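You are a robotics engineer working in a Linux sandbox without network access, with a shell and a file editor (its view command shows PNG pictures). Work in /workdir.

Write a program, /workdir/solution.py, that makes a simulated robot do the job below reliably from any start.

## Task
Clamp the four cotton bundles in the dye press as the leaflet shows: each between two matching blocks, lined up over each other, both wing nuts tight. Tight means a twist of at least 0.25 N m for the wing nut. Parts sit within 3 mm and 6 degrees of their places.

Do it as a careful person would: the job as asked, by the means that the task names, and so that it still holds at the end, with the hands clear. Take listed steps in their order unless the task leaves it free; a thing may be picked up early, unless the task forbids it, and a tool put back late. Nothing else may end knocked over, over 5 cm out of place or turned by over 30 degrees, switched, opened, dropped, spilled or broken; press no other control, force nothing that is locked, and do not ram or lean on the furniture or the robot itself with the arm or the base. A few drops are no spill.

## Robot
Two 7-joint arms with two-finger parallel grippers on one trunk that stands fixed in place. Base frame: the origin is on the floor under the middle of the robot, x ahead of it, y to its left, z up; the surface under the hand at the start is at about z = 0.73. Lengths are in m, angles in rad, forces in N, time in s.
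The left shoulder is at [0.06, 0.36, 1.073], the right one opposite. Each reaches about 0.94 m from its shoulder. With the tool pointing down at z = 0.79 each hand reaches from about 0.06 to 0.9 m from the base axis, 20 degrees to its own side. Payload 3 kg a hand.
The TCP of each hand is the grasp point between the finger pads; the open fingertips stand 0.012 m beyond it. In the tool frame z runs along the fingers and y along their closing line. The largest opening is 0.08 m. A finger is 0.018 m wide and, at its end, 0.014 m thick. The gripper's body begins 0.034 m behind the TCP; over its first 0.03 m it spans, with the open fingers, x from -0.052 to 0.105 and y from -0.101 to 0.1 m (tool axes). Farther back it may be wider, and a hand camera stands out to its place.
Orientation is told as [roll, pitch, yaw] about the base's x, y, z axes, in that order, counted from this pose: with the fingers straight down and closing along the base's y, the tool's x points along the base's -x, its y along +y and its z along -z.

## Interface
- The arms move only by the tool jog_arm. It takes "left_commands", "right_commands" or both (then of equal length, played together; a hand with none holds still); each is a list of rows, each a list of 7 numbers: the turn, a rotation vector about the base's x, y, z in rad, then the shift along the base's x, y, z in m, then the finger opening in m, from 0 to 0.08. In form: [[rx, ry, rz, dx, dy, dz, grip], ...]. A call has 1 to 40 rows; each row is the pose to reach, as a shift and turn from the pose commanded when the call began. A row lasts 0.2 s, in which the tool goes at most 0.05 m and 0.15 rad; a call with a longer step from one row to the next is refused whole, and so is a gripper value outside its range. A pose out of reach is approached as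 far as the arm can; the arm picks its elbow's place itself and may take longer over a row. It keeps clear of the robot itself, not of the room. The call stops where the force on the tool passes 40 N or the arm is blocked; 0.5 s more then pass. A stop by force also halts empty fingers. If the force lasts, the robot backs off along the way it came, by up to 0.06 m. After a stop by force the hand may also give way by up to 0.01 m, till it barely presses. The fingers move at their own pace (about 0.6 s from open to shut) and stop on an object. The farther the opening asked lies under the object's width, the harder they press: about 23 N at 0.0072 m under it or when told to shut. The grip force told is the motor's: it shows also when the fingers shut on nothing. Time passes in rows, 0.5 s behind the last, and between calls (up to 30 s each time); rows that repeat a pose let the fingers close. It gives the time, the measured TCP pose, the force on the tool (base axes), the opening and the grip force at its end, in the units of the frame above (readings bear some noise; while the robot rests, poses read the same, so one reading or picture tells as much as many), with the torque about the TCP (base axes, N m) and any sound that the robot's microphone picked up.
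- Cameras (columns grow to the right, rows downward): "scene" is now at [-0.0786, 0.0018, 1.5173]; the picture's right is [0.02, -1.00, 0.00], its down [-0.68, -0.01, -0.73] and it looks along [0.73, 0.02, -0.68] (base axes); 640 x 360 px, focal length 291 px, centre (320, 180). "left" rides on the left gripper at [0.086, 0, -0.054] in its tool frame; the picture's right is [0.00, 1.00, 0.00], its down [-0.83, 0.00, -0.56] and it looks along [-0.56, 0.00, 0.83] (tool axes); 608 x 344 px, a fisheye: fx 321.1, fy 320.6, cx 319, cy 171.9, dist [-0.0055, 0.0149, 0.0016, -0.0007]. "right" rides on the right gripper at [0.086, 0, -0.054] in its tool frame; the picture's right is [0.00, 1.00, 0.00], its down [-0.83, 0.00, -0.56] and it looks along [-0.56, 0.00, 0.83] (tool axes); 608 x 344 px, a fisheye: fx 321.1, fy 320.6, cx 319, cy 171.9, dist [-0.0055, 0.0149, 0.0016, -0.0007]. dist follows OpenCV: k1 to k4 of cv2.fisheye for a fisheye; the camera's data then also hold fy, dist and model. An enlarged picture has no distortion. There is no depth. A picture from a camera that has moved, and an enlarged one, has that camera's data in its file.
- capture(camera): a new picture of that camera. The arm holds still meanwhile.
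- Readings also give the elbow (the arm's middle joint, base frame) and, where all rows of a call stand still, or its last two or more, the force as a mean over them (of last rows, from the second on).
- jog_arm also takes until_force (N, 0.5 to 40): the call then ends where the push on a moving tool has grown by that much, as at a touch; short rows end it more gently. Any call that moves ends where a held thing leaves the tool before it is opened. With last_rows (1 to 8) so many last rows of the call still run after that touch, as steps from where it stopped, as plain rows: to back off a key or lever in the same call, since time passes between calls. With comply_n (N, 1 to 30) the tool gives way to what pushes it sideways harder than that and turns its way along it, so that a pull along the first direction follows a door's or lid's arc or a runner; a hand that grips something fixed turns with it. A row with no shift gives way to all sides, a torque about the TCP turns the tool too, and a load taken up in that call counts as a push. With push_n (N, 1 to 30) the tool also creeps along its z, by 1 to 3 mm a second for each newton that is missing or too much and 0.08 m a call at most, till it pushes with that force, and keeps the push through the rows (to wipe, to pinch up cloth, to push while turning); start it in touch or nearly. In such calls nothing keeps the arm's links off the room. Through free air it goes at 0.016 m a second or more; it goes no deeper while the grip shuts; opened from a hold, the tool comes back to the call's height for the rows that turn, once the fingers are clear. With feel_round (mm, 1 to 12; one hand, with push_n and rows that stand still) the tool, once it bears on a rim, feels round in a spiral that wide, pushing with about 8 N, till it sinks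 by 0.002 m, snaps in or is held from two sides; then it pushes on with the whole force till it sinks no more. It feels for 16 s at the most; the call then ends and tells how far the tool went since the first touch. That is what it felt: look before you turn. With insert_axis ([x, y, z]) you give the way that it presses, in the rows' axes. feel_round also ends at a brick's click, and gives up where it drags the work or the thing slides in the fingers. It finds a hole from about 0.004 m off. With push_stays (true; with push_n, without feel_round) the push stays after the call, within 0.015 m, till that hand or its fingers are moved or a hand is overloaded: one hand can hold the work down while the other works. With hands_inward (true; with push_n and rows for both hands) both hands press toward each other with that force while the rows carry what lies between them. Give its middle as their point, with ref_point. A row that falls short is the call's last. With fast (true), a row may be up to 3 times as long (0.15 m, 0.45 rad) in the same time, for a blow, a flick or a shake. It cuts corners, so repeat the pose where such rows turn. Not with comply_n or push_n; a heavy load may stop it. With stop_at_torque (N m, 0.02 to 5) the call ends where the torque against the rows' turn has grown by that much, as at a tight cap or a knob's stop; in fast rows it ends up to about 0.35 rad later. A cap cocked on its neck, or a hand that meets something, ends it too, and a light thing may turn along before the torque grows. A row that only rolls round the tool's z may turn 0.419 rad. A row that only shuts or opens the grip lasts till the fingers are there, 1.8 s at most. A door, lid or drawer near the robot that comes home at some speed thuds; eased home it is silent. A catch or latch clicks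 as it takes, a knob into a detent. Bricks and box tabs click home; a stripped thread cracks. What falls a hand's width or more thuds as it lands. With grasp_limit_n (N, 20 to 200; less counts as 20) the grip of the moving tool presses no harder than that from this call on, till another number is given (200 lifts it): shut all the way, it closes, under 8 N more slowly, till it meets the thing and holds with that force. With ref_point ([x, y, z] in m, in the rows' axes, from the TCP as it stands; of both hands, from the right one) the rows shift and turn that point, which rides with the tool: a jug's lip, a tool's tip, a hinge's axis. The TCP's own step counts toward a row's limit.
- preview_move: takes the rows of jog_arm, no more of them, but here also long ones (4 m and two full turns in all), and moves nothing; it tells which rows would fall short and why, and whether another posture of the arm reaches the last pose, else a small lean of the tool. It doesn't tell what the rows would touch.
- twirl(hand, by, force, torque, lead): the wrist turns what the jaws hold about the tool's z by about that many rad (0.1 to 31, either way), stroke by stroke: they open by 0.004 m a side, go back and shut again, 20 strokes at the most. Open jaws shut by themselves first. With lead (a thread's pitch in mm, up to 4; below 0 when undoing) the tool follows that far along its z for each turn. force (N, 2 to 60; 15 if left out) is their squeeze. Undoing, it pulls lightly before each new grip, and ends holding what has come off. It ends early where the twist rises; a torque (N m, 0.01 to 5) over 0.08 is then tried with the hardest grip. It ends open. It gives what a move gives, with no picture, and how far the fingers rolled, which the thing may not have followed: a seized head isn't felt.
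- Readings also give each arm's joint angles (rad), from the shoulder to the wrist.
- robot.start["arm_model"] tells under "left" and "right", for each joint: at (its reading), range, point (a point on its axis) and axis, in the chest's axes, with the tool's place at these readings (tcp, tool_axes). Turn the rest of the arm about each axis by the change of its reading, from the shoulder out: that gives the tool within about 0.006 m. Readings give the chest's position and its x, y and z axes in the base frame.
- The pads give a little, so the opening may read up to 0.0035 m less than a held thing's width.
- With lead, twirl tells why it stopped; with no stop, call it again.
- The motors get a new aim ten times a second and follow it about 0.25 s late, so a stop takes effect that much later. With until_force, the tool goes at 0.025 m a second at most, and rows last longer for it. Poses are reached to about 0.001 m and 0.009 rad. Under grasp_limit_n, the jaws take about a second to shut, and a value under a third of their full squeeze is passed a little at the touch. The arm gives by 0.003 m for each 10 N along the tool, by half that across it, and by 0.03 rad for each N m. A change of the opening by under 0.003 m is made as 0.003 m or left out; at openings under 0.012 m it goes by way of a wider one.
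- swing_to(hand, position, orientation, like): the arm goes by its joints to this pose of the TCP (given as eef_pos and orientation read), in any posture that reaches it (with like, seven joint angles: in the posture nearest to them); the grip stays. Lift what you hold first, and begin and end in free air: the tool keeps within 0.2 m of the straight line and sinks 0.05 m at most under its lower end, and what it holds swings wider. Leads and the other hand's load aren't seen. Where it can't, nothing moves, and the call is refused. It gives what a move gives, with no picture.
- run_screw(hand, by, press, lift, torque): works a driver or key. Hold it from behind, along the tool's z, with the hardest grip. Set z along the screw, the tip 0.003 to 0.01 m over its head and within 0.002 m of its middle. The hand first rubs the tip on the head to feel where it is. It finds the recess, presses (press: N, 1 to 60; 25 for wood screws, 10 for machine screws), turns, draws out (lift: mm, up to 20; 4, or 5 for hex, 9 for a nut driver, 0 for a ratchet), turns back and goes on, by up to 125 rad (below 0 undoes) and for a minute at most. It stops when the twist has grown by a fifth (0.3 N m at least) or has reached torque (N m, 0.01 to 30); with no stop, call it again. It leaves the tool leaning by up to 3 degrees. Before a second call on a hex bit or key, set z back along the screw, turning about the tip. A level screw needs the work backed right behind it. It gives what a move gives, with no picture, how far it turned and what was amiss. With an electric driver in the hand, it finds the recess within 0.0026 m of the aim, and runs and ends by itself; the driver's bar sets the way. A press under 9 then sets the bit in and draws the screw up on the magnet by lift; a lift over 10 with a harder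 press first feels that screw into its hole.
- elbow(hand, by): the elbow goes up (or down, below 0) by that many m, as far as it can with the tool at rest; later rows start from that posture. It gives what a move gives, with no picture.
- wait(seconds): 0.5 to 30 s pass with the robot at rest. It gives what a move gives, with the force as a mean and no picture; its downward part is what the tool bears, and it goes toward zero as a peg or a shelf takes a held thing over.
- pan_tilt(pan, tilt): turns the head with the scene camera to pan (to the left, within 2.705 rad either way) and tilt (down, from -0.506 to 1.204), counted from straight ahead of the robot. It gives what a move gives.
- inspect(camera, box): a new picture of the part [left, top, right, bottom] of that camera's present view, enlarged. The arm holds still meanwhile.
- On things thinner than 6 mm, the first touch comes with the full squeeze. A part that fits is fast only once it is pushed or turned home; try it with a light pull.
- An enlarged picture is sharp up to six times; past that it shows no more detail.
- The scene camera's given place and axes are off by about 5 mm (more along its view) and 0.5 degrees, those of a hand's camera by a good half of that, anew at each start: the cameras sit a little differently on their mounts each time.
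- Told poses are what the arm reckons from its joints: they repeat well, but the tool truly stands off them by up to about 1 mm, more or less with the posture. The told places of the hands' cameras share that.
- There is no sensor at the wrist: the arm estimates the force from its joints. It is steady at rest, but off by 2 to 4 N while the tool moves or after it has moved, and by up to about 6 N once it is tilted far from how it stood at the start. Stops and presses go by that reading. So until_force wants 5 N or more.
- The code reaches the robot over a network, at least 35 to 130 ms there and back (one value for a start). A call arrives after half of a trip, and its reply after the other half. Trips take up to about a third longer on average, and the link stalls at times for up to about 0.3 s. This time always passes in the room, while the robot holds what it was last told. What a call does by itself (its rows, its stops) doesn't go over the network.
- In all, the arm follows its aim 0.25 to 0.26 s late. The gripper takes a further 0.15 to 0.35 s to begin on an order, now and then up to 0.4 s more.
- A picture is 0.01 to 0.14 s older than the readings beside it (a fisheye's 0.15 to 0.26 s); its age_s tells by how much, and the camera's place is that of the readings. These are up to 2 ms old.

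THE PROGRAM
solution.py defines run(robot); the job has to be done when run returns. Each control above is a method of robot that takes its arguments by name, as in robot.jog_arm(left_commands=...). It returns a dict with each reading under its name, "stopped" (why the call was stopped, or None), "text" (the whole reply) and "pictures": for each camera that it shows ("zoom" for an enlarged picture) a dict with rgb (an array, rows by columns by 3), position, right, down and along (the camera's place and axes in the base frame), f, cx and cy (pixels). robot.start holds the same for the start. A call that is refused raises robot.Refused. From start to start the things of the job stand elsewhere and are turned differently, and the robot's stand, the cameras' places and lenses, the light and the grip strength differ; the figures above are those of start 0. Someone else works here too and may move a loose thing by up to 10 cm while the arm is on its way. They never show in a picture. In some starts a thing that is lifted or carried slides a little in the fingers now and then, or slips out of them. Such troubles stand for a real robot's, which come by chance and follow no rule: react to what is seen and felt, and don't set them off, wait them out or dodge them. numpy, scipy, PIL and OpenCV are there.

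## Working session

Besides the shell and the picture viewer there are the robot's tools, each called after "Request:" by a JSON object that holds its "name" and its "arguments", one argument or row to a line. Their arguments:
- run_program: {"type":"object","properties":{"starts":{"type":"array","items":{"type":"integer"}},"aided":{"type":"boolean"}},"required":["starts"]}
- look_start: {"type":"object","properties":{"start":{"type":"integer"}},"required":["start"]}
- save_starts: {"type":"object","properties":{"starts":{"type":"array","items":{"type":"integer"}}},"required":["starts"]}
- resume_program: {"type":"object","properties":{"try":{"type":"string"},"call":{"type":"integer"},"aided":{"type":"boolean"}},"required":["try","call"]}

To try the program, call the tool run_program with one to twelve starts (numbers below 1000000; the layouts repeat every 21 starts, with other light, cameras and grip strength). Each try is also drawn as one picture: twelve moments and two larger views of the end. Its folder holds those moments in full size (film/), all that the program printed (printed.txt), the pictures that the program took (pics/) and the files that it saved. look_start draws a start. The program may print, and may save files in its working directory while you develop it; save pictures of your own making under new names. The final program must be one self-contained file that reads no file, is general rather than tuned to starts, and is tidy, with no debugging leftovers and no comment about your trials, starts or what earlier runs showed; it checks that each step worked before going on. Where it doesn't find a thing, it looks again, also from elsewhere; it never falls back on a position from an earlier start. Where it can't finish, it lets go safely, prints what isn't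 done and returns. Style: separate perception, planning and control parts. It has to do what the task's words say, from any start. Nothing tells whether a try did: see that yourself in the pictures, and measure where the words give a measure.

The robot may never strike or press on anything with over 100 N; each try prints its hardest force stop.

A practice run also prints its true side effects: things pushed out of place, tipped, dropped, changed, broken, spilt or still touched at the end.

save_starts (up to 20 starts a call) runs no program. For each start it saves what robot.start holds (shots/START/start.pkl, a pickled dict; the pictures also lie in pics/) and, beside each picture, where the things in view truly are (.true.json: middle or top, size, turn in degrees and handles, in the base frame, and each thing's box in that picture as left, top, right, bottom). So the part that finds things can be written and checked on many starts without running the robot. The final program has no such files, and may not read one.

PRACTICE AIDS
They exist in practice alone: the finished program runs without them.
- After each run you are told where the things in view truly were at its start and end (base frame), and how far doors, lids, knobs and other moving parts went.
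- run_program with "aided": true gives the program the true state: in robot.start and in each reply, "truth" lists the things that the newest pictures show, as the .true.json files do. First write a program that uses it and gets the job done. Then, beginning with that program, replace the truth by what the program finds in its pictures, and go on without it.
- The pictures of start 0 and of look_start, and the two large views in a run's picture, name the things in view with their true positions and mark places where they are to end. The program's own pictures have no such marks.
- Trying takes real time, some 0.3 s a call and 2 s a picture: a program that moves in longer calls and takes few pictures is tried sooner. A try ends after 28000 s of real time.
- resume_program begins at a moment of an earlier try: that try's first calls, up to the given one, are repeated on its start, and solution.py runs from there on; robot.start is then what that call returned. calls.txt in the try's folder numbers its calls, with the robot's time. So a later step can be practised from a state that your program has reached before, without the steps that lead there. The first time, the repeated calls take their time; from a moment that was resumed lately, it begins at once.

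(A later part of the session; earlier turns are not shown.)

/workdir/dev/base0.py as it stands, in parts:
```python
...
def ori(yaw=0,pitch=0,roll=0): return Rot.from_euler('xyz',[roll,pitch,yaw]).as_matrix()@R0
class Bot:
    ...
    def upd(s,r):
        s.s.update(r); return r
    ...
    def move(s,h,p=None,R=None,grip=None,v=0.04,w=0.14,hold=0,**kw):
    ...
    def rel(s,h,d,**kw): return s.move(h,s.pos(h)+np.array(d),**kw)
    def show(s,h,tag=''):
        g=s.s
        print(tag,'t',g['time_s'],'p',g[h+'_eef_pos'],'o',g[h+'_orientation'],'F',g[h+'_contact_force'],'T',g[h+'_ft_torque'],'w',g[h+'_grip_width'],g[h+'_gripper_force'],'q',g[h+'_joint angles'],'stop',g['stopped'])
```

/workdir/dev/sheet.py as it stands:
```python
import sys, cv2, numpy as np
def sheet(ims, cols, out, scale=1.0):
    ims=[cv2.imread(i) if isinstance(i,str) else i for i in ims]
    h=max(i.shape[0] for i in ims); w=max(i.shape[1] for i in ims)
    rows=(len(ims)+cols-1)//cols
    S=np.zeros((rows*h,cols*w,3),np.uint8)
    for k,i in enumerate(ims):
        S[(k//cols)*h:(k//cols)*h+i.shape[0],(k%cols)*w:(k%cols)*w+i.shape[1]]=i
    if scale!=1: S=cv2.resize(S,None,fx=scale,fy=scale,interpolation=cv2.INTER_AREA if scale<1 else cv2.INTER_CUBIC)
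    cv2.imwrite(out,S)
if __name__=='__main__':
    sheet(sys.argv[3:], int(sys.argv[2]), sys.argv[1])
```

```bash
cd /workdir; cut -c1-1100 runs/003_start5/printed.txt | head -42; ls runs/003_start5/pics | grep png; python3 dev/sheet.py pics/a.png 2 $(ls runs/003_start5/pics/*.png | grep -v 000_)
```

```text
time_s: 1.6
left_eef_pos: [0.4498, 0.3991, 1.0003]
left_orientation: [-0.004, -0.002, -0.002]
left_contact_force: [0.6, 0.6, 0.3]
left_ft_torque: [-0.17, 0.11, 0.06]
left_grip_width: 0.08
left_gripper_force: 0.2
left_joint angles: [-0.016, -0.38, -0.087, 2.665, -0.038, 0.853, -0.073]
left_elbow: [0.019, 0.3671, 1.397]
right_eef_pos: [0.5926, -0.2368, 1.044]
right_orientation: [0.0, -0.002, 0.002]
right_contact_force: [0.4, -0.1, -0.4]
right_ft_torque: [0.03, 0.14, -0.02]
right_grip_width: 0.08
right_gripper_force: 0.0
right_joint angles: [0.148, 0.024, 0.08, 2.112, -0.002, 1.005, 0.229]
right_elbow: [0.148, -0.3399, 1.3869]
left joints allow a turn about the tool's z of: [4.363, -2.967]
chest position: [0.0002, -0.0001, 1.0731]
chest axes: [[1.0, 0.0, -0.0001], [0.0, 1.0, 0.0002], [0.0001, -0.0002, 1.0]]
head pan, tilt: [-0.005, 0.805]
dict_keys(['stopped', 'text', 'time_s', 'left_eef_pos', 'left_orientation', 'left_contact_force', 'left_ft_torque', 'left_grip_width', 'left_gripper_force', 'left_joint angles', 'left_elbow', 'right_eef_pos', 'right_orientation', 'right_contact_force', 'right_ft_torque', 'right_grip_width', 'right_gripper_force', 'right_joint angles', 'right_elbow', "left joints allow a turn about the tool's z of", 'chest position', 'chest axes', 'head pan, tilt', 'truth', 'pictures']) dict_keys([]) 1.0603630542755127
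 t 3.1 p [0.5992, -0.1194, 0.9008] o [0.0, -0.002, 0.0] F [-0.1, 1.2, 1.0] T [-0.07, 0.07, -0.1] w 0.08 0.0 q [0.279, 0.358, 0.143, 2.065, -0.077, 0.724, 0.471] stop None
1.139995813369751
taken dict_keys(['stopped', 'text', 'taken', 'truth', 'pictures']) 0.780315637588501
[('press base', [0.673, -0.042, 0.817], [0.26, 0.09, 0.157], -90.0, [0.739, 0.896]), ('middle board', [0.732, 0.258, 0.745], [0.26, 0.056, 0.012], -90.0, [0.739, 0.751]), ('clamp bar', [0.734, -0.342, 0.746], [0.26, 0.056, 0.014], -90.0, [0.739, 0.753]), ('triangle block', [0.546, 0.207, 0.746], [0.046, 0.04, 0.014], -90.0, [0.739, 0.753]), ('triangle block', [0.636, 0.127, 0.746], [0.046, 0.04, 0.014], -120.0, [0.739, 0.753]), ('cotton bundle', [0.539, -0.282, 0.748], [0.056, 0.056, 0.019], -96.0, [0.739, 0.758]), ('hexagon block', [0.632, 0.363, 0.746], [0.048, 0.042, 0.014], -65.0, [0.739, 0.753]), ('hexagon block', [0.542, 0.285, 0.746], [0.048, 0.042, 0.014], -95.0, [0.739, 0.753]), ('cotton bundle', [0.539, -0.382, 0.748], [0.056, 0.056, 0.019], -92.0, [0.739, 0.758]), ('round block', [0.632, 0.207, 0.746], [0.042, 0.042, 0.014], -40.0, [0.739, 0.753]), ('round block', [0.542, 0.129, 0.746], [0.042, 0.042, 0.014], -70.0, [0.739, 0.753]), ('cotton bundle', [0.634, -0.282, 0.748], [0.056, 0.056, 0.019], -88.0, [0.739, 0.758]), ('square block', [0.542, 0.363, 0.746], [0.038, 0.038
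0.59 times; it has an f, cx and cy of its own {'position': array([ 0.5125, -0.1199,  0.9545]), 'right': array([-6.e-04,  1.e+00,  4.e-04]), 'down': array([8.271e-01, 2.000e-04, 5.620e-01]), 'along': array([ 5.620e-01,  7.000e-04, -8.271e-01]), 'f': 188.9, 'cx': 334.5, 'cy': 303.6, 'age_s': 0.238, 'rgb': (608, 608, 3)} 0.6574482917785645
2.63 times; it has an f, cx and cy of its own {'position': array([ 0.5124, -0.1202,  0.9545]), 'right': array([-5.e-04,  1.e+00,  8.e-04]), 'down': array([ 0.827 , -0.    ,  0.5621]), 'along': array([ 0.5621,  0.0009, -0.827 ]), 'f': 844.7, 'cx': 365.9, 'cy': 637.8, 'age_s': 0.241, 'rgb': (608, 608, 3)}
[{'name': 'press base', 'centre': [0.673, -0.042, 0.817], 'size': [0.26, 0.09, 0.157], 'yaw': -90.0, 'tilt': 0, 'foot_top_z': [0.739, 0.896]}, {'name': 'middle board', 'centre': [0.732, 0.258, 0.745], 'size': [0.26, 0.056, 0.012], 'yaw': -90.0, 'tilt': 0, 'foot_top_z': [0.739, 0.751]}, {'name': 'clamp bar', 'centre': [0.734, -0.342, 0.746], 'size': [0.26, 0.056, 0.014], 'yaw': -90.0, 'tilt': 0, 'foot_top_z': [0.739, 0.753]}, {'name': 'triangle block', 'centre': [0.546, 0.207, 0.746], 'size': [0.046, 0.04, 0.014], 'yaw': -90.0, 'tilt': 0, 'foot_top_z': [0.739, 0.753]}, {'name': 'triangle block', 'centre': [0.636, 0.127, 0.746], 'size': [0.046, 0.04, 0.014], 'yaw': -120.0, 'tilt': 0, 'foot_top_z': [0.739, 0.753]}, {'name': 'cotton bundle', 'centre': [0.539, -0.282, 0.748], 'size': [0.056, 0.056, 0.019], 'yaw': -96.0, 'tilt': 0, 'foot_top_z': [0.739, 0.758]}, {'name': 'hexagon block', 'centre': [0.632, 0.363, 0.746], 'size': [0.048, 0.042, 0.014], 'yaw': -65.0, 'tilt': 0, 'foot_top_z': [0.739, 0.753]}, {'name': 'hexagon block', 'centre': [0.542, 0.285, 0.746], 'size': [0.048, 0.042, 0.0
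 t 4.5 p [0.5503, -0.1304, 0.7994] o [0.002, -0.002, 0.002] F [-0.5, 0.5, -0.3] T [-0.11, 0.0, -0.01] w 0.08 0.1 q [0.311, 0.468, 0.115, 2.238, -0.122, 0.44, 0.524] stop None
[{'name': 'press base', 'centre': [0.673, -0.042, 0.817], 'size': [0.26, 0.09, 0.157], 'yaw': -90.0, 'tilt': 0, 'foot_top_z': [0.739, 0.896]}, {'name': 'middle board', 'centre': [0.732, 0.258, 0.745], 'size': [0.26, 0.056, 0.012], 'yaw': -90.0, 'tilt': 0, 'foot_top_z': [0.739, 0.751]}, {'name': 'clamp bar', 'centre': [0.734, -0.342, 0.746], 'size': [0.26, 0.056, 0.014], 'yaw': -90.0, 'tilt': 0, 'foot_top_z': [0.739, 0.753]}, {'name': 'triangle block', 'centre': [0.546, 0.207, 0.746], 'size': [0.046, 0.04, 0.014], 'yaw': -90.0, 'tilt': 0, 'foot_top_z': [0.739, 0.753]}, {'name': 'triangle block', 'centre': [0.636, 0.127, 0.746], 'size': [0.046, 0.04, 0.014], 'yaw': -120.0, 'tilt': 0, 'foot_top_z': [0.739, 0.753]}, {'name': 'cotton bundle', 'centre': [0.539, -0.282, 0.748], 'size': [0.056, 0.056, 0.019], 'yaw': -96.0, 'tilt': 0, 'foot_top_z': [0.739, 0.758]}, {'name': 'hexagon block', 'centre': [0.632, 0.363, 0.746], 'size': [0.048, 0.042, 0.014], 'yaw': -65.0, 'tilt': 0, 'foot_top_z': [0.739, 0.753]}, {'name': 'hexagon block', 'centre': [0.542, 0.285, 0.746], 'size': [0.048, 0.042, 0.0
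 t 7.4 p [0.6405, -0.0393, 0.9496] o [-0.002, 0.002, 0.002] F [-1.7, 0.6, -1.3] T [-0.19, -0.18, -0.09] w 0.08 0.1 q [0.356, 0.478, 0.171, 1.73, -0.098, 0.944, 0.564] stop None
right hand would fall short: row 8, 9, 10, 11, 12, 13, 14 (row 8: the arm is stretched; short by 0.004 m and 0.0 rad; no clear posture reaches the last pose from here) dict_keys(['stopped', 'text', 'right hand would fall short', 'truth', 'pictures'])
right hand would fall short: row 23, 24 (row 23: joint 7 at its end (1 is at the shoulder); short by 0.0 m and 0.087 rad; another posture of the arm reaches the last pose)
 t 10.0 p [0.6405, -0.0401, 0.9496] o [-0.002, -0.003, -1.203] F [-0.7, 0.1, -0.1] T [0.03, -0.01, -0.05] w 0.08 0.0 q [0.525, 0.469, -0.023, 1.733, 0.009, 0.941, 1.702] stop None
 joints allow a turn about the tool's z of: [0.524, -5.76]
chest position: [-0.0, 0.0001, 1.0731]
chest axes: [[1.0, 0.0, 0.0001], [0.0, 1.0, 0.0], [-0.0001, 0.0, 1.0]]
head pan, tilt: [-0.005, 0.805]
 t 11.2 p [0.6395, -0.0394, 0.9506] o [0.005, 0.002, -1.501] F [-0.3, 1.2, -1.0] T [-0.11, 0.02, -0.03] w 0.08 0.1 q [0.565, 0.464, -0.068, 1.744, 0.038, 0.93, 1.983] stop None
ints allow a turn about the tool's z of: [0.175, -6.109]
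chest position: [0.0002, 0.0001, 1.0731]
000_left.png
000_right.png
000_scene.png
003_right.png
004_zoom.png
005_zoom.png
007_right.png
008_zoom.png
009_zoom.png
010_zoom.png
014_right.png
015_zoom.png
024_zoom.png
028_zoom.png
```

View /workdir/pics/a.png

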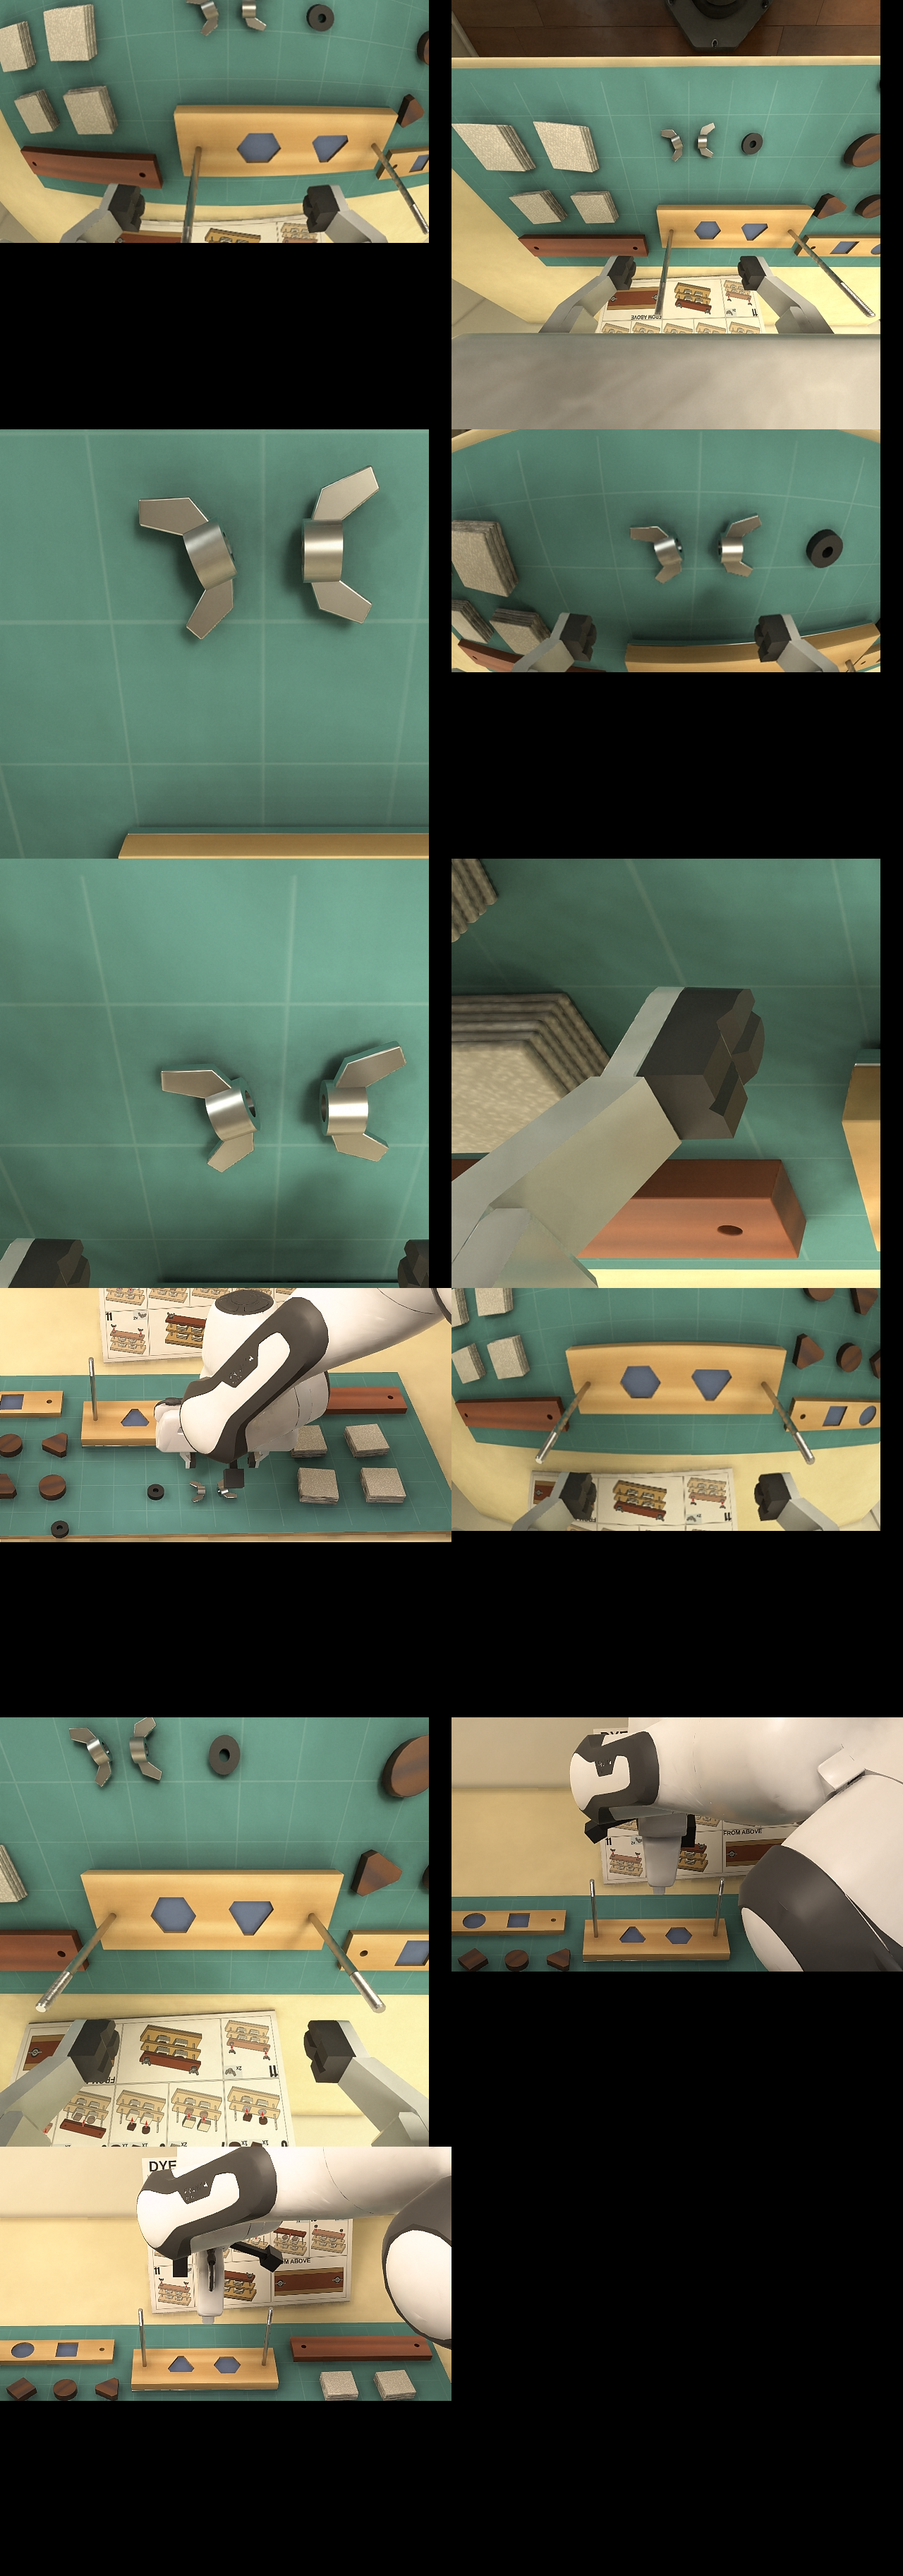

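```bash
cd /workdir && cat dev/base0.py > solution.py; cat >> solution.py <<'EOF'
def proj(P,X):
    d=np.array(X)-P['position']; x,y,z=d@P['right'],d@P['down'],d@P['along']
    return np.array([P['cx']+P['f']*x/z,P['cy']+P['f']*y/z])
def run(robot):
    b=Bot(robot)
    T={t['name']:t for t in robot.start['truth']}
    c=(np.array(T['middle board']['centre'])+np.array(T['clamp bar']['centre']))/2
    b.move('left',[0.45,0.50,1.0])
    b.move('right',[0.45,-0.50,1.0])
    P=robot.start['pictures']['scene']
    def zoom(X,r):
        u=proj(P,X); k=r*P['f']/((np.array(X)-P['position'])@P['along'])
        robot.inspect(camera='scene',box=[int(u[0]-k),int(u[1]-k*.5),int(u[0]+k),int(u[1]+k*.5)])
    zoom(c+[-0.1,0,0],0.55)
    zoom(c+[-0.17,-0.03,0],0.22)
    b.move('right',[c[0]-0.22,c[1]-0.04,0.95])
    robot.inspect(camera='right',box=[120,40,520,300])
EOF
```

```text
(no output)
```

Request:
{"name": "run_program", "arguments": {
  "starts": [1,2,3,4,6,7,8,9],
  "aided": true
}}

```text
start 1: the program ran to its end; ended at 9 s after 6 calls; force stops 0; side effects: none; picture: runs/004_start1/film.png
truly, at the start (base frame, m): press base middle [0.72, 0.054, 0.817], turned -90.0 degrees; middle board middle [0.778, 0.355, 0.745], turned -90.0 degrees; clamp bar middle [0.782, -0.245, 0.746], turned -90.0 degrees; triangle block middle [0.592, 0.302, 0.746], turned -90.0 degrees; triangle block middle [0.682, 0.223, 0.746], turned -120.0 degrees; cotton bundle middle [0.587, -0.187, 0.748], turned -96.0 degrees; hexagon block middle [0.677, 0.459, 0.746], turned -65.0 degrees; hexagon block middle [0.588, 0.38, 0.746], turned -95.0 degrees; cotton bundle middle [0.588, -0.287, 0.748], turned -92.0 degrees; round block middle [0.678, 0.303,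 0.746], turned -40.0 degrees; round block middle [0.589, 0.224, 0.746], turned -70.0 degrees; cotton bundle middle [0.682, -0.186, 0.748], turned -88.0 degrees; square block middle [0.587, 0.458, 0.746], turned -15.0 degrees; square block middle [0.678, 0.381, 0.746], turned -45.0 degrees; cotton bundle middle [0.683, -0.286, 0.748], turned -84.0 degrees; thick washer middle [0.637, -0.045, 0.743], turned 179.0 degrees
truly, at the end (base frame, m): press base middle [0.72, 0.054, 0.817], turned -90.0 degrees; middle board middle [0.778, 0.355, 0.745], turned -90.0 degrees; clamp bar middle [0.782, -0.245, 0.746], turned -90.0 degrees; triangle block middle [0.592, 0.302, 0.746], turned -90.0 degrees; triangle block middle [0.682, 0.223, 0.746], turned -120.0 degrees; cotton bundle middle [0.587, -0.187, 0.748], turned -96.0 degrees; hexagon block middle [0.677, 0.459, 0.746], turned -65.0 degrees; hexagon block middle [0.588, 0.38, 0.746], turned -95.0 degrees; cotton bundle middle [0.588, -0.287, 0.748], turned -92.0 degrees; round block middle [0.678, 0.303, 0.746], turned -40.0 degrees; round block middle [0.589, 0.224, 0.746], turned -70.0 degrees; cotton bundle middle [0.682, -0.186, 0.748], turned -88.0 degrees; square block middle [0.587, 0.458, 0.746], turned -15.0 degrees; square block middle [0.678, 0.381, 0.746], turned -45.0 degrees; cotton bundle middle [0.683, -0.286, 0.748], turned -84.0 degrees; thick washer middle [0.637, -0.045, 0.743], turned 179.0 degrees

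start 2: the program ran to its end; ended at 8 s after 6 calls; force stops 0; side effects: none; picture: runs/004_start2/film.png
truly, at the start (base frame, m): press base middle [0.864, 0.025, 0.817], turned -90.0 degrees; middle board middle [0.923, 0.325, 0.745], turned -90.0 degrees; clamp bar middle [0.924, -0.275, 0.746], turned -90.0 degrees; triangle block middle [0.737, 0.273, 0.746], turned -90.0 degrees; triangle block middle [0.827, 0.194, 0.746], turned -120.0 degrees; cotton bundle middle [0.729, -0.216, 0.748], turned -96.0 degrees; hexagon block middle [0.823, 0.43, 0.746], turned -65.0 degrees; hexagon block middle [0.733, 0.351, 0.746], turned -95.0 degrees; cotton bundle middle [0.73, -0.316, 0.748], turned -92.0 degrees; round block middle [0.823, 0.274, 0.746], turned -40.0 degrees; round block middle [0.733, 0.195, 0.746], turned -70.0 degrees; cotton bundle middle [0.824, -0.215, 0.748], turned -88.0 degrees; square block middle [0.733, 0.429, 0.746], turned -15.0 degrees; square block middle [0.823, 0.352, 0.746], turned -45.0 degrees; cotton bundle middle [0.825, -0.315, 0.748], turned -84.0 degrees; thick washer middle [0.677, 0.165, 0.743], turned 100.0 degrees
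truly, at the end (base frame, m): press base middle [0.864, 0.025, 0.817], turned -90.0 degrees; middle board middle [0.923, 0.325, 0.745], turned -90.0 degrees; clamp bar middle [0.924, -0.275, 0.746], turned -90.0 degrees; triangle block middle [0.737, 0.273, 0.746], turned -90.0 degrees; triangle block middle [0.827, 0.194, 0.746], turned -120.0 degrees; cotton bundle middle [0.729, -0.216, 0.748], turned -96.0 degrees; hexagon block middle [0.823, 0.43, 0.746], turned -65.0 degrees; hexagon block middle [0.733, 0.351, 0.746], turned -95.0 degrees; cotton bundle middle [0.73, -0.316, 0.748], turned -92.0 degrees; round block middle [0.823, 0.274, 0.746], turned -40.0 degrees; round block middle [0.733, 0.195, 0.746], turned -70.0 degrees; cotton bundle middle [0.824, -0.215, 0.748], turned -88.0 degrees; square block middle [0.733, 0.429, 0.746], turned -15.0 degrees; square block middle [0.823, 0.352, 0.746], turned -45.0 degrees; cotton bundle middle [0.825, -0.315, 0.748], turned -84.0 degrees; thick washer middle [0.677, 0.165, 0.743], turned 100.0 degrees

start 3: the program ran to its end; ended at 8 s after 6 calls; force stops 0; side effects: none; picture: runs/004_start3/film.png
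truly, at the start (base frame, m): press base middle [0.777, -0.035, 0.817], turned -90.0 degrees; middle board middle [0.837, 0.265, 0.745], turned -90.0 degrees; clamp bar middle [0.836, -0.335, 0.746], turned -90.0 degrees; triangle block middle [0.651, 0.214, 0.746], turned -90.0 degrees; triangle block middle [0.74, 0.134, 0.746], turned -120.0 degrees; cotton bundle middle [0.641, -0.275, 0.748], turned -96.0 degrees; hexagon block middle [0.737, 0.37, 0.746], turned -65.0 degrees; hexagon block middle [0.647, 0.292, 0.746], turned -95.0 degrees; cotton bundle middle [0.641, -0.375, 0.748], turned -92.0 degrees; round block middle [0.737, 0.214, 0.746], turned -40.0 degrees; round block middle [0.647, 0.136, 0.746], turned -70.0 degrees; cotton bundle middle [0.736, -0.275, 0.748], turned -88.0 degrees; square block middle [0.647, 0.37, 0.746], turned -15.0 degrees; square block middle [0.737, 0.292, 0.746], turned -45.0 degrees; cotton bundle middle [0.736, -0.375, 0.748], turned -84.0 degrees; thick washer middle [0.687, -0.13, 0.743], turned 24.0 degrees
truly, at the end (base frame, m): press base middle [0.777, -0.035, 0.817], turned -90.0 degrees; middle board middle [0.837, 0.265, 0.745], turned -90.0 degrees; clamp bar middle [0.836, -0.335, 0.746], turned -90.0 degrees; triangle block middle [0.651, 0.214, 0.746], turned -90.0 degrees; triangle block middle [0.74, 0.134, 0.746], turned -120.0 degrees; cotton bundle middle [0.641, -0.275, 0.748], turned -96.0 degrees; hexagon block middle [0.737, 0.37, 0.746], turned -65.0 degrees; hexagon block middle [0.647, 0.292, 0.746], turned -95.0 degrees; cotton bundle middle [0.641, -0.375, 0.748], turned -92.0 degrees; round block middle [0.737, 0.214, 0.746], turned -40.0 degrees; round block middle [0.647, 0.136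, 0.746], turned -70.0 degrees; cotton bundle middle [0.736, -0.275, 0.748], turned -88.0 degrees; square block middle [0.647, 0.37, 0.746], turned -15.0 degrees; square block middle [0.737, 0.292, 0.746], turned -45.0 degrees; cotton bundle middle [0.736, -0.375, 0.748], turned -84.0 degrees; thick washer middle [0.687, -0.13, 0.743], turned 24.0 degrees

start 4: the program ran to its end; ended at 8 s after 6 calls; force stops 0; side effects: none; picture: runs/004_start4/film.png
truly, at the start (base frame, m): press base middle [0.83, -0.04, 0.817], turned -90.0 degrees; middle board middle [0.888, 0.26, 0.745], turned -90.0 degrees; clamp bar middle [0.891, -0.34, 0.746], turned -90.0 degrees; triangle block middle [0.702, 0.209, 0.746], turned -90.0 degrees; triangle block middle [0.792, 0.129, 0.746], turned -120.0 degrees; cotton bundle middle [0.696, -0.281, 0.748], turned -96.0 degrees; hexagon block middle [0.788, 0.365, 0.746], turned -65.0 degrees; hexagon block middle [0.698, 0.287, 0.746], turned -95.0 degrees; cotton bundle middle [0.696, -0.381, 0.748], turned -92.0 degrees; round block middle [0.788, 0.209, 0.746], turned -40.0 degrees; round block middle [0.699, 0.131, 0.746], turned -70.0 degrees; cotton bundle middle [0.791, -0.28, 0.748], turned -88.0 degrees; square block middle [0.698, 0.365, 0.746], turned -15.0 degrees; square block middle [0.788, 0.287, 0.746], turned -45.0 degrees; cotton bundle middle [0.791, -0.38, 0.748], turned -84.0 degrees; thick washer middle [0.698, 0.011, 0.743], turned 71.0 degrees
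truly, at the end (base frame, m): press base middle [0.83, -0.04, 0.817], turned -90.0 degrees; middle board middle [0.888, 0.26, 0.745], turned -90.0 degrees; clamp bar middle [0.891, -0.34, 0.746], turned -90.0 degrees; triangle block middle [0.702, 0.209, 0.746], turned -90.0 degrees; triangle block middle [0.792, 0.129, 0.746], turned -120.0 degrees; cotton bundle middle [0.696, -0.281, 0.748], turned -96.0 degrees; hexagon block middle [0.788, 0.365, 0.746], turned -65.0 degrees; hexagon block middle [0.698, 0.287, 0.746], turned -95.0 degrees; cotton bundle middle [0.696, -0.381, 0.748], turned -92.0 degrees; round block middle [0.788, 0.209, 0.746], turned -40.0 degrees; round block middle [0.699, 0.131, 0.746], turned -70.0 degrees; cotton bundle middle [0.791, -0.28, 0.748], turned -88.0 degrees; square block middle [0.698, 0.365, 0.746], turned -15.0 degrees; square block middle [0.788, 0.287, 0.746], turned -45.0 degrees; cotton bundle middle [0.791, -0.38, 0.748], turned -84.0 degrees; thick washer middle [0.698, 0.011, 0.743], turned 71.0 degrees

start 6: the program ran to its end; ended at 8 s after 6 calls; force stops 0; side effects: none; picture: runs/004_start6/film.png
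truly, at the start (base frame, m): press base middle [0.872, -0.006, 0.817], turned -90.0 degrees; middle board middle [0.934, 0.294, 0.745], turned -90.0 degrees; clamp bar middle [0.929, -0.306, 0.746], turned -90.0 degrees; triangle block middle [0.747, 0.244, 0.746], turned -90.0 degrees; triangle block middle [0.836, 0.163, 0.746], turned -120.0 degrees; cotton bundle middle [0.735, -0.245, 0.748], turned -96.0 degrees; hexagon block middle [0.835, 0.399, 0.746], turned -65.0 degrees; hexagon block middle [0.744, 0.322, 0.746], turned -95.0 degrees; cotton bundle middle [0.734, -0.345, 0.748], turned -92.0 degrees; round block middle [0.833, 0.243, 0.746], turned -40.0 degrees; round block middle [0.743, 0.166, 0.746], turned -70.0 degrees; cotton bundle middle [0.83, -0.246, 0.748], turned -88.0 degrees; square block middle [0.745, 0.4, 0.746], turned -15.0 degrees; square block middle [0.834, 0.321, 0.746], turned -45.0 degrees; cotton bundle middle [0.829, -0.346, 0.748], turned -84.0 degrees; thick washer middle [0.781, -0.061, 0.743], turned -144.0 degrees
truly, at the end (base frame, m): press base middle [0.872, -0.006, 0.817], turned -90.0 degrees; middle board middle [0.934, 0.294, 0.745], turned -90.0 degrees; clamp bar middle [0.929, -0.306, 0.746], turned -90.0 degrees; triangle block middle [0.747, 0.244, 0.746], turned -90.0 degrees; triangle block middle [0.836, 0.163, 0.746], turned -120.0 degrees; cotton bundle middle [0.735, -0.245, 0.748], turned -96.0 degrees; hexagon block middle [0.835, 0.399, 0.746], turned -65.0 degrees; hexagon block middle [0.744, 0.322, 0.746], turned -95.0 degrees; cotton bundle middle [0.734, -0.345, 0.748], turned -92.0 degrees; round block middle [0.833, 0.243, 0.746], turned -40.0 degrees; round block middle [0.743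, 0.166, 0.746], turned -70.0 degrees; cotton bundle middle [0.83, -0.246, 0.748], turned -88.0 degrees; square block middle [0.745, 0.4, 0.746], turned -15.0 degrees; square block middle [0.834, 0.321, 0.746], turned -45.0 degrees; cotton bundle middle [0.829, -0.346, 0.748], turned -84.0 degrees; thick washer middle [0.781, -0.061, 0.743], turned -144.0 degrees

start 7: the program ran to its end; ended at 7 s after 6 calls; force stops 0; side effects: none; picture: runs/004_start7/film.png
truly, at the start (base frame, m): press base middle [0.778, -0.004, 0.817], turned -89.0 degrees; middle board middle [0.831, 0.298, 0.745], turned -89.0 degrees; clamp bar middle [0.845, -0.302, 0.746], turned -89.0 degrees; triangle block middle [0.646, 0.243, 0.746], turned -89.0 degrees; triangle block middle [0.737, 0.165, 0.746], turned -119.0 degrees; cotton bundle middle [0.648, -0.247, 0.748], turned -95.0 degrees; hexagon block middle [0.728, 0.4, 0.746], turned -64.0 degrees; hexagon block middle [0.64, 0.32, 0.746], turned -94.0 degrees; cotton bundle middle [0.651, -0.347, 0.748], turned -91.0 degrees; round block middle [0.732, 0.245, 0.746], turned -39.0 degrees; round block middle [0.644, 0.164, 0.746], turned -69.0 degrees; cotton bundle middle [0.743, -0.244, 0.748], turned -87.0 degrees; square block middle [0.638, 0.398, 0.746], turned -14.0 degrees; square block middle [0.73, 0.322, 0.746], turned -44.0 degrees; cotton bundle middle [0.746, -0.344, 0.748], turned -83.0 degrees; thick washer middle [0.625, 0.063, 0.743], turned 145.0 degrees
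truly, at the end (base frame, m): press base middle [0.778, -0.004, 0.817], turned -89.0 degrees; middle board middle [0.831, 0.298, 0.745], turned -89.0 degrees; clamp bar middle [0.845, -0.302, 0.746], turned -89.0 degrees; triangle block middle [0.646, 0.243, 0.746], turned -89.0 degrees; triangle block middle [0.737, 0.165, 0.746], turned -119.0 degrees; cotton bundle middle [0.648, -0.247, 0.748], turned -95.0 degrees; hexagon block middle [0.728, 0.4, 0.746], turned -64.0 degrees; hexagon block middle [0.64, 0.32, 0.746], turned -94.0 degrees; cotton bundle middle [0.651, -0.347, 0.748], turned -91.0 degrees; round block middle [0.732, 0.245, 0.746], turned -39.0 degrees; round block middle [0.644, 0.164, 0.746], turned -69.0 degrees; cotton bundle middle [0.743, -0.244, 0.748], turned -87.0 degrees; square block middle [0.638, 0.398, 0.746], turned -14.0 degrees; square block middle [0.73, 0.322, 0.746], turned -44.0 degrees; cotton bundle middle [0.746, -0.344, 0.748], turned -83.0 degrees; thick washer middle [0.625, 0.063, 0.743], turned 145.0 degrees

start 8: the program ran to its end; ended at 7 s after 6 calls; force stops 0; side effects: none; picture: runs/004_start8/film.png
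truly, at the start (base frame, m): press base middle [0.717, -0.037, 0.817], turned -89.0 degrees; middle board middle [0.774, 0.264, 0.745], turned -89.0 degrees; clamp bar middle [0.78, -0.336, 0.746], turned -89.0 degrees; triangle block middle [0.588, 0.211, 0.746], turned -89.0 degrees; triangle block middle [0.679, 0.132, 0.746], turned -119.0 degrees; cotton bundle middle [0.585, -0.278, 0.748], turned -95.0 degrees; hexagon block middle [0.673, 0.368, 0.746], turned -64.0 degrees; hexagon block middle [0.584, 0.289, 0.746], turned -94.0 degrees; cotton bundle middle [0.586, -0.378, 0.748], turned -91.0 degrees; round block middle [0.675, 0.212, 0.746], turned -39.0 degrees; round block middle [0.585, 0.133, 0.746], turned -69.0 degrees; cotton bundle middle [0.68, -0.277, 0.748], turned -87.0 degrees; square block middle [0.583, 0.367, 0.746], turned -14.0 degrees; square block middle [0.674, 0.29, 0.746], turned -44.0 degrees; cotton bundle middle [0.681, -0.377, 0.748], turned -83.0 degrees; thick washer middle [0.538, -0.18, 0.743], turned -136.0 degrees
truly, at the end (base frame, m): press base middle [0.717, -0.037, 0.817], turned -89.0 degrees; middle board middle [0.774, 0.264, 0.745], turned -89.0 degrees; clamp bar middle [0.78, -0.336, 0.746], turned -89.0 degrees; triangle block middle [0.588, 0.211, 0.746], turned -89.0 degrees; triangle block middle [0.679, 0.132, 0.746], turned -119.0 degrees; cotton bundle middle [0.585, -0.278, 0.748], turned -95.0 degrees; hexagon block middle [0.673, 0.368, 0.746], turned -64.0 degrees; hexagon block middle [0.584, 0.289, 0.746], turned -94.0 degrees; cotton bundle middle [0.586, -0.378, 0.748], turned -91.0 degrees; round block middle [0.675, 0.212, 0.746], turned -39.0 degrees; round block middle [0.585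, 0.133, 0.746], turned -69.0 degrees; cotton bundle middle [0.68, -0.277, 0.748], turned -87.0 degrees; square block middle [0.583, 0.367, 0.746], turned -14.0 degrees; square block middle [0.674, 0.29, 0.746], turned -44.0 degrees; cotton bundle middle [0.681, -0.377, 0.748], turned -83.0 degrees; thick washer middle [0.538, -0.18, 0.743], turned -136.0 degrees

start 9: the program ran to its end; ended at 9 s after 6 calls; force stops 0; side effects: none; picture: runs/004_start9/film.png
truly, at the start (base frame, m): press base middle [0.79, 0.024, 0.817], turned 174.0 degrees; middle board middle [0.827, 0.294, 0.745], turned -89.0 degrees; clamp bar middle [0.838, -0.306, 0.746], turned -89.0 degrees; triangle block middle [0.642, 0.24, 0.746], turned -89.0 degrees; triangle block middle [0.733, 0.162, 0.746], turned -119.0 degrees; cotton bundle middle [0.642, -0.249, 0.748], turned -95.0 degrees; hexagon block middle [0.725, 0.397, 0.746], turned -64.0 degrees; hexagon block middle [0.637, 0.318, 0.746], turned -94.0 degrees; cotton bundle middle [0.644, -0.349, 0.748], turned -91.0 degrees; round block middle [0.728, 0.241, 0.746], turned -39.0 degrees; round block middle [0.64, 0.162, 0.746], turned -69.0 degrees; cotton bundle middle [0.737, -0.248, 0.748], turned -87.0 degrees; square block middle [0.635, 0.396, 0.746], turned -14.0 degrees; square block middle [0.727, 0.319, 0.746], turned -44.0 degrees; cotton bundle middle [0.739, -0.347, 0.748], turned -83.0 degrees; thick washer middle [0.69, -0.084, 0.743], turned -38.0 degrees
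truly, at the end (base frame, m): press base middle [0.79, 0.024, 0.817], turned 174.0 degrees; middle board middle [0.827, 0.294, 0.745], turned -89.0 degrees; clamp bar middle [0.838, -0.306, 0.746], turned -89.0 degrees; triangle block middle [0.642, 0.24, 0.746], turned -89.0 degrees; triangle block middle [0.733, 0.162, 0.746], turned -119.0 degrees; cotton bundle middle [0.642, -0.249, 0.748], turned -95.0 degrees; hexagon block middle [0.725, 0.397, 0.746], turned -64.0 degrees; hexagon block middle [0.637, 0.318, 0.746], turned -94.0 degrees; cotton bundle middle [0.644, -0.349, 0.748], turned -91.0 degrees; round block middle [0.728, 0.241, 0.746], turned -39.0 degrees; round block middle [0.64, 0.162, 0.746], turned -69.0 degrees; cotton bundle middle [0.737, -0.248, 0.748], turned -87.0 degrees; square block middle [0.635, 0.396, 0.746], turned -14.0 degrees; square block middle [0.727, 0.319, 0.746], turned -44.0 degrees; cotton bundle middle [0.739, -0.347, 0.748], turned -83.0 degrees; thick washer middle [0.69, -0.084, 0.743], turned -38.0 degrees
```

```bash
cd /workdir && ls runs/004_start1/pics/ | grep png; python3 dev/sheet.py pics/a.png 2 runs/004_start*/pics/004_zoom.png
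```

```text
000_left.png
000_right.png
000_scene.png
003_zoom.png
004_zoom.png
007_zoom.png
```

View /workdir/pics/a.png

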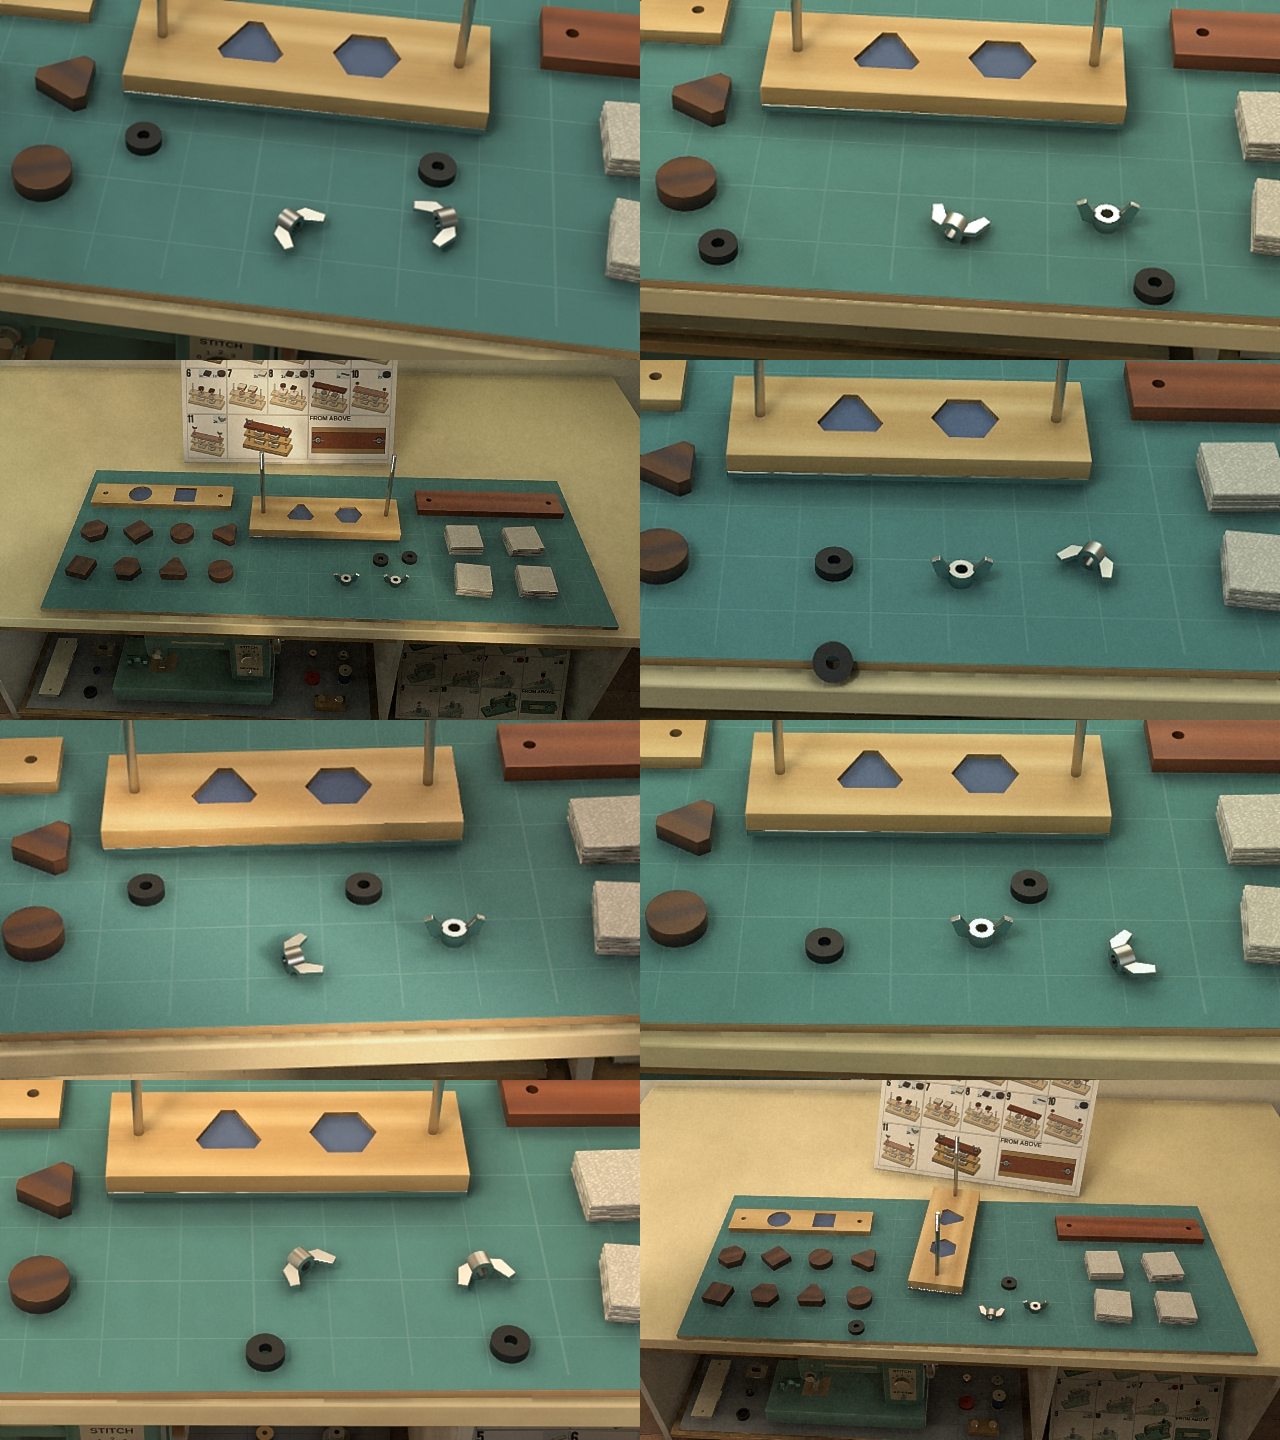

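```bash
cd /workdir
cat dev/base0.py > solution.py; cat >> solution.py <<'EOF'
def tilted(yaw,az,tilt):
    return Rot.from_rotvec(tilt*np.array([np.sin(az),-np.cos(az),0])).as_matrix()@ori(yaw)
def both(b,dl,dr,n,**kw):
    L=[[0,0,0,*[float(x*k/n) for x in dl],b.grip['left']] for k in range(1,n+1)]
    R=[[0,0,0,*[float(x*k/n) for x in dr],b.grip['right']] for k in range(1,n+1)]
    b.upd(b.r.jog_arm(left_commands=L,right_commands=R,**kw)); b.show('left'); b.show('right')
def tr(b,*names):
    r=b.r.capture(camera='scene')
    print([(t['name'],t['centre'],t['yaw'],t['tilt']) for t in r['truth'] if t['name'] in names])
def run(robot):
    b=Bot(robot)
    T={t['name']:t for t in robot.start['truth']}
    c=np.array(T['press base']['centre'])
    for h,s in (('left',1),('right',-1)):
        rod=np.array([c[0],c[1]+s*0.11,0.880])
        az=np.arctan2(rod[1]-s*0.36,rod[0]-0.06)
        R=tilted(az-s*0.5,az,0.4)
        b.move(h,rod+[0,0,0.05],R,grip=0.04); b.show(h)
        b.move(h,rod,R,until_force=8); b.show(h)
    robot.inspect(camera='scene',box=[260,100,380,200])
    robot.inspect(camera='left',box=[200,200,440,344])
    robot.inspect(camera='right',box=[200,200,440,344])
    b.grip={'left':0,'right':0}
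    both(b,[0,0,0],[0,0,0],1)
    both(b,[0,0,0.008],[0,0,0.008],4); tr(b,'press base')
    both(b,[0,0,0.02],[0,0,0.02],4); tr(b,'press base')
    both(b,[-0.03,-0.06,0],[-0.03,-0.06,0],10); tr(b,'press base')
    both(b,[0,0,-0.028],[0,0,-0.028],8); tr(b,'press base')
    b.grip={'left':0.04,'right':0.04}
    both(b,[0,0,0],[0,0,0],1)
    both(b,[0,0,0.05],[0,0,0.05],3); tr(b,'press base')
    both(b,[-0.2,0.2,0],[-0.2,-0.2,0],8)
    for h,s,name in (('left',1,'middle board'),('right',-1,'clamp bar')):
        p=np.array(T[name]['centre']); top=T[name]['foot_top_z'][1]
        b.move(h,None,ori(-s*2.0),grip=0)
        R=tilted(-s*np.pi,0,0.6)
        tip=R@np.array([-0.009,0,0.012])
        q=np.array([p[0]-0.016,p[1],top])-tip
        b.move(h,q+[0,0,0.06],R); b.show(h)
        b.move(h,q+[0,0,0.008],R); b.show(h)
        b.move(h,q+[0,0,-0.006],R,v=0.001,until_force=5); b.show(h)
        robot.inspect(camera=h,box=[200,200,440,344])
        for k in range(3):
            b.rel(h,[-0.01,0,0],v=0.003); b.show(h); tr(b,name)
        b.rel(h,[0,0,0.05])
EOF
```

```text
(no output)
```

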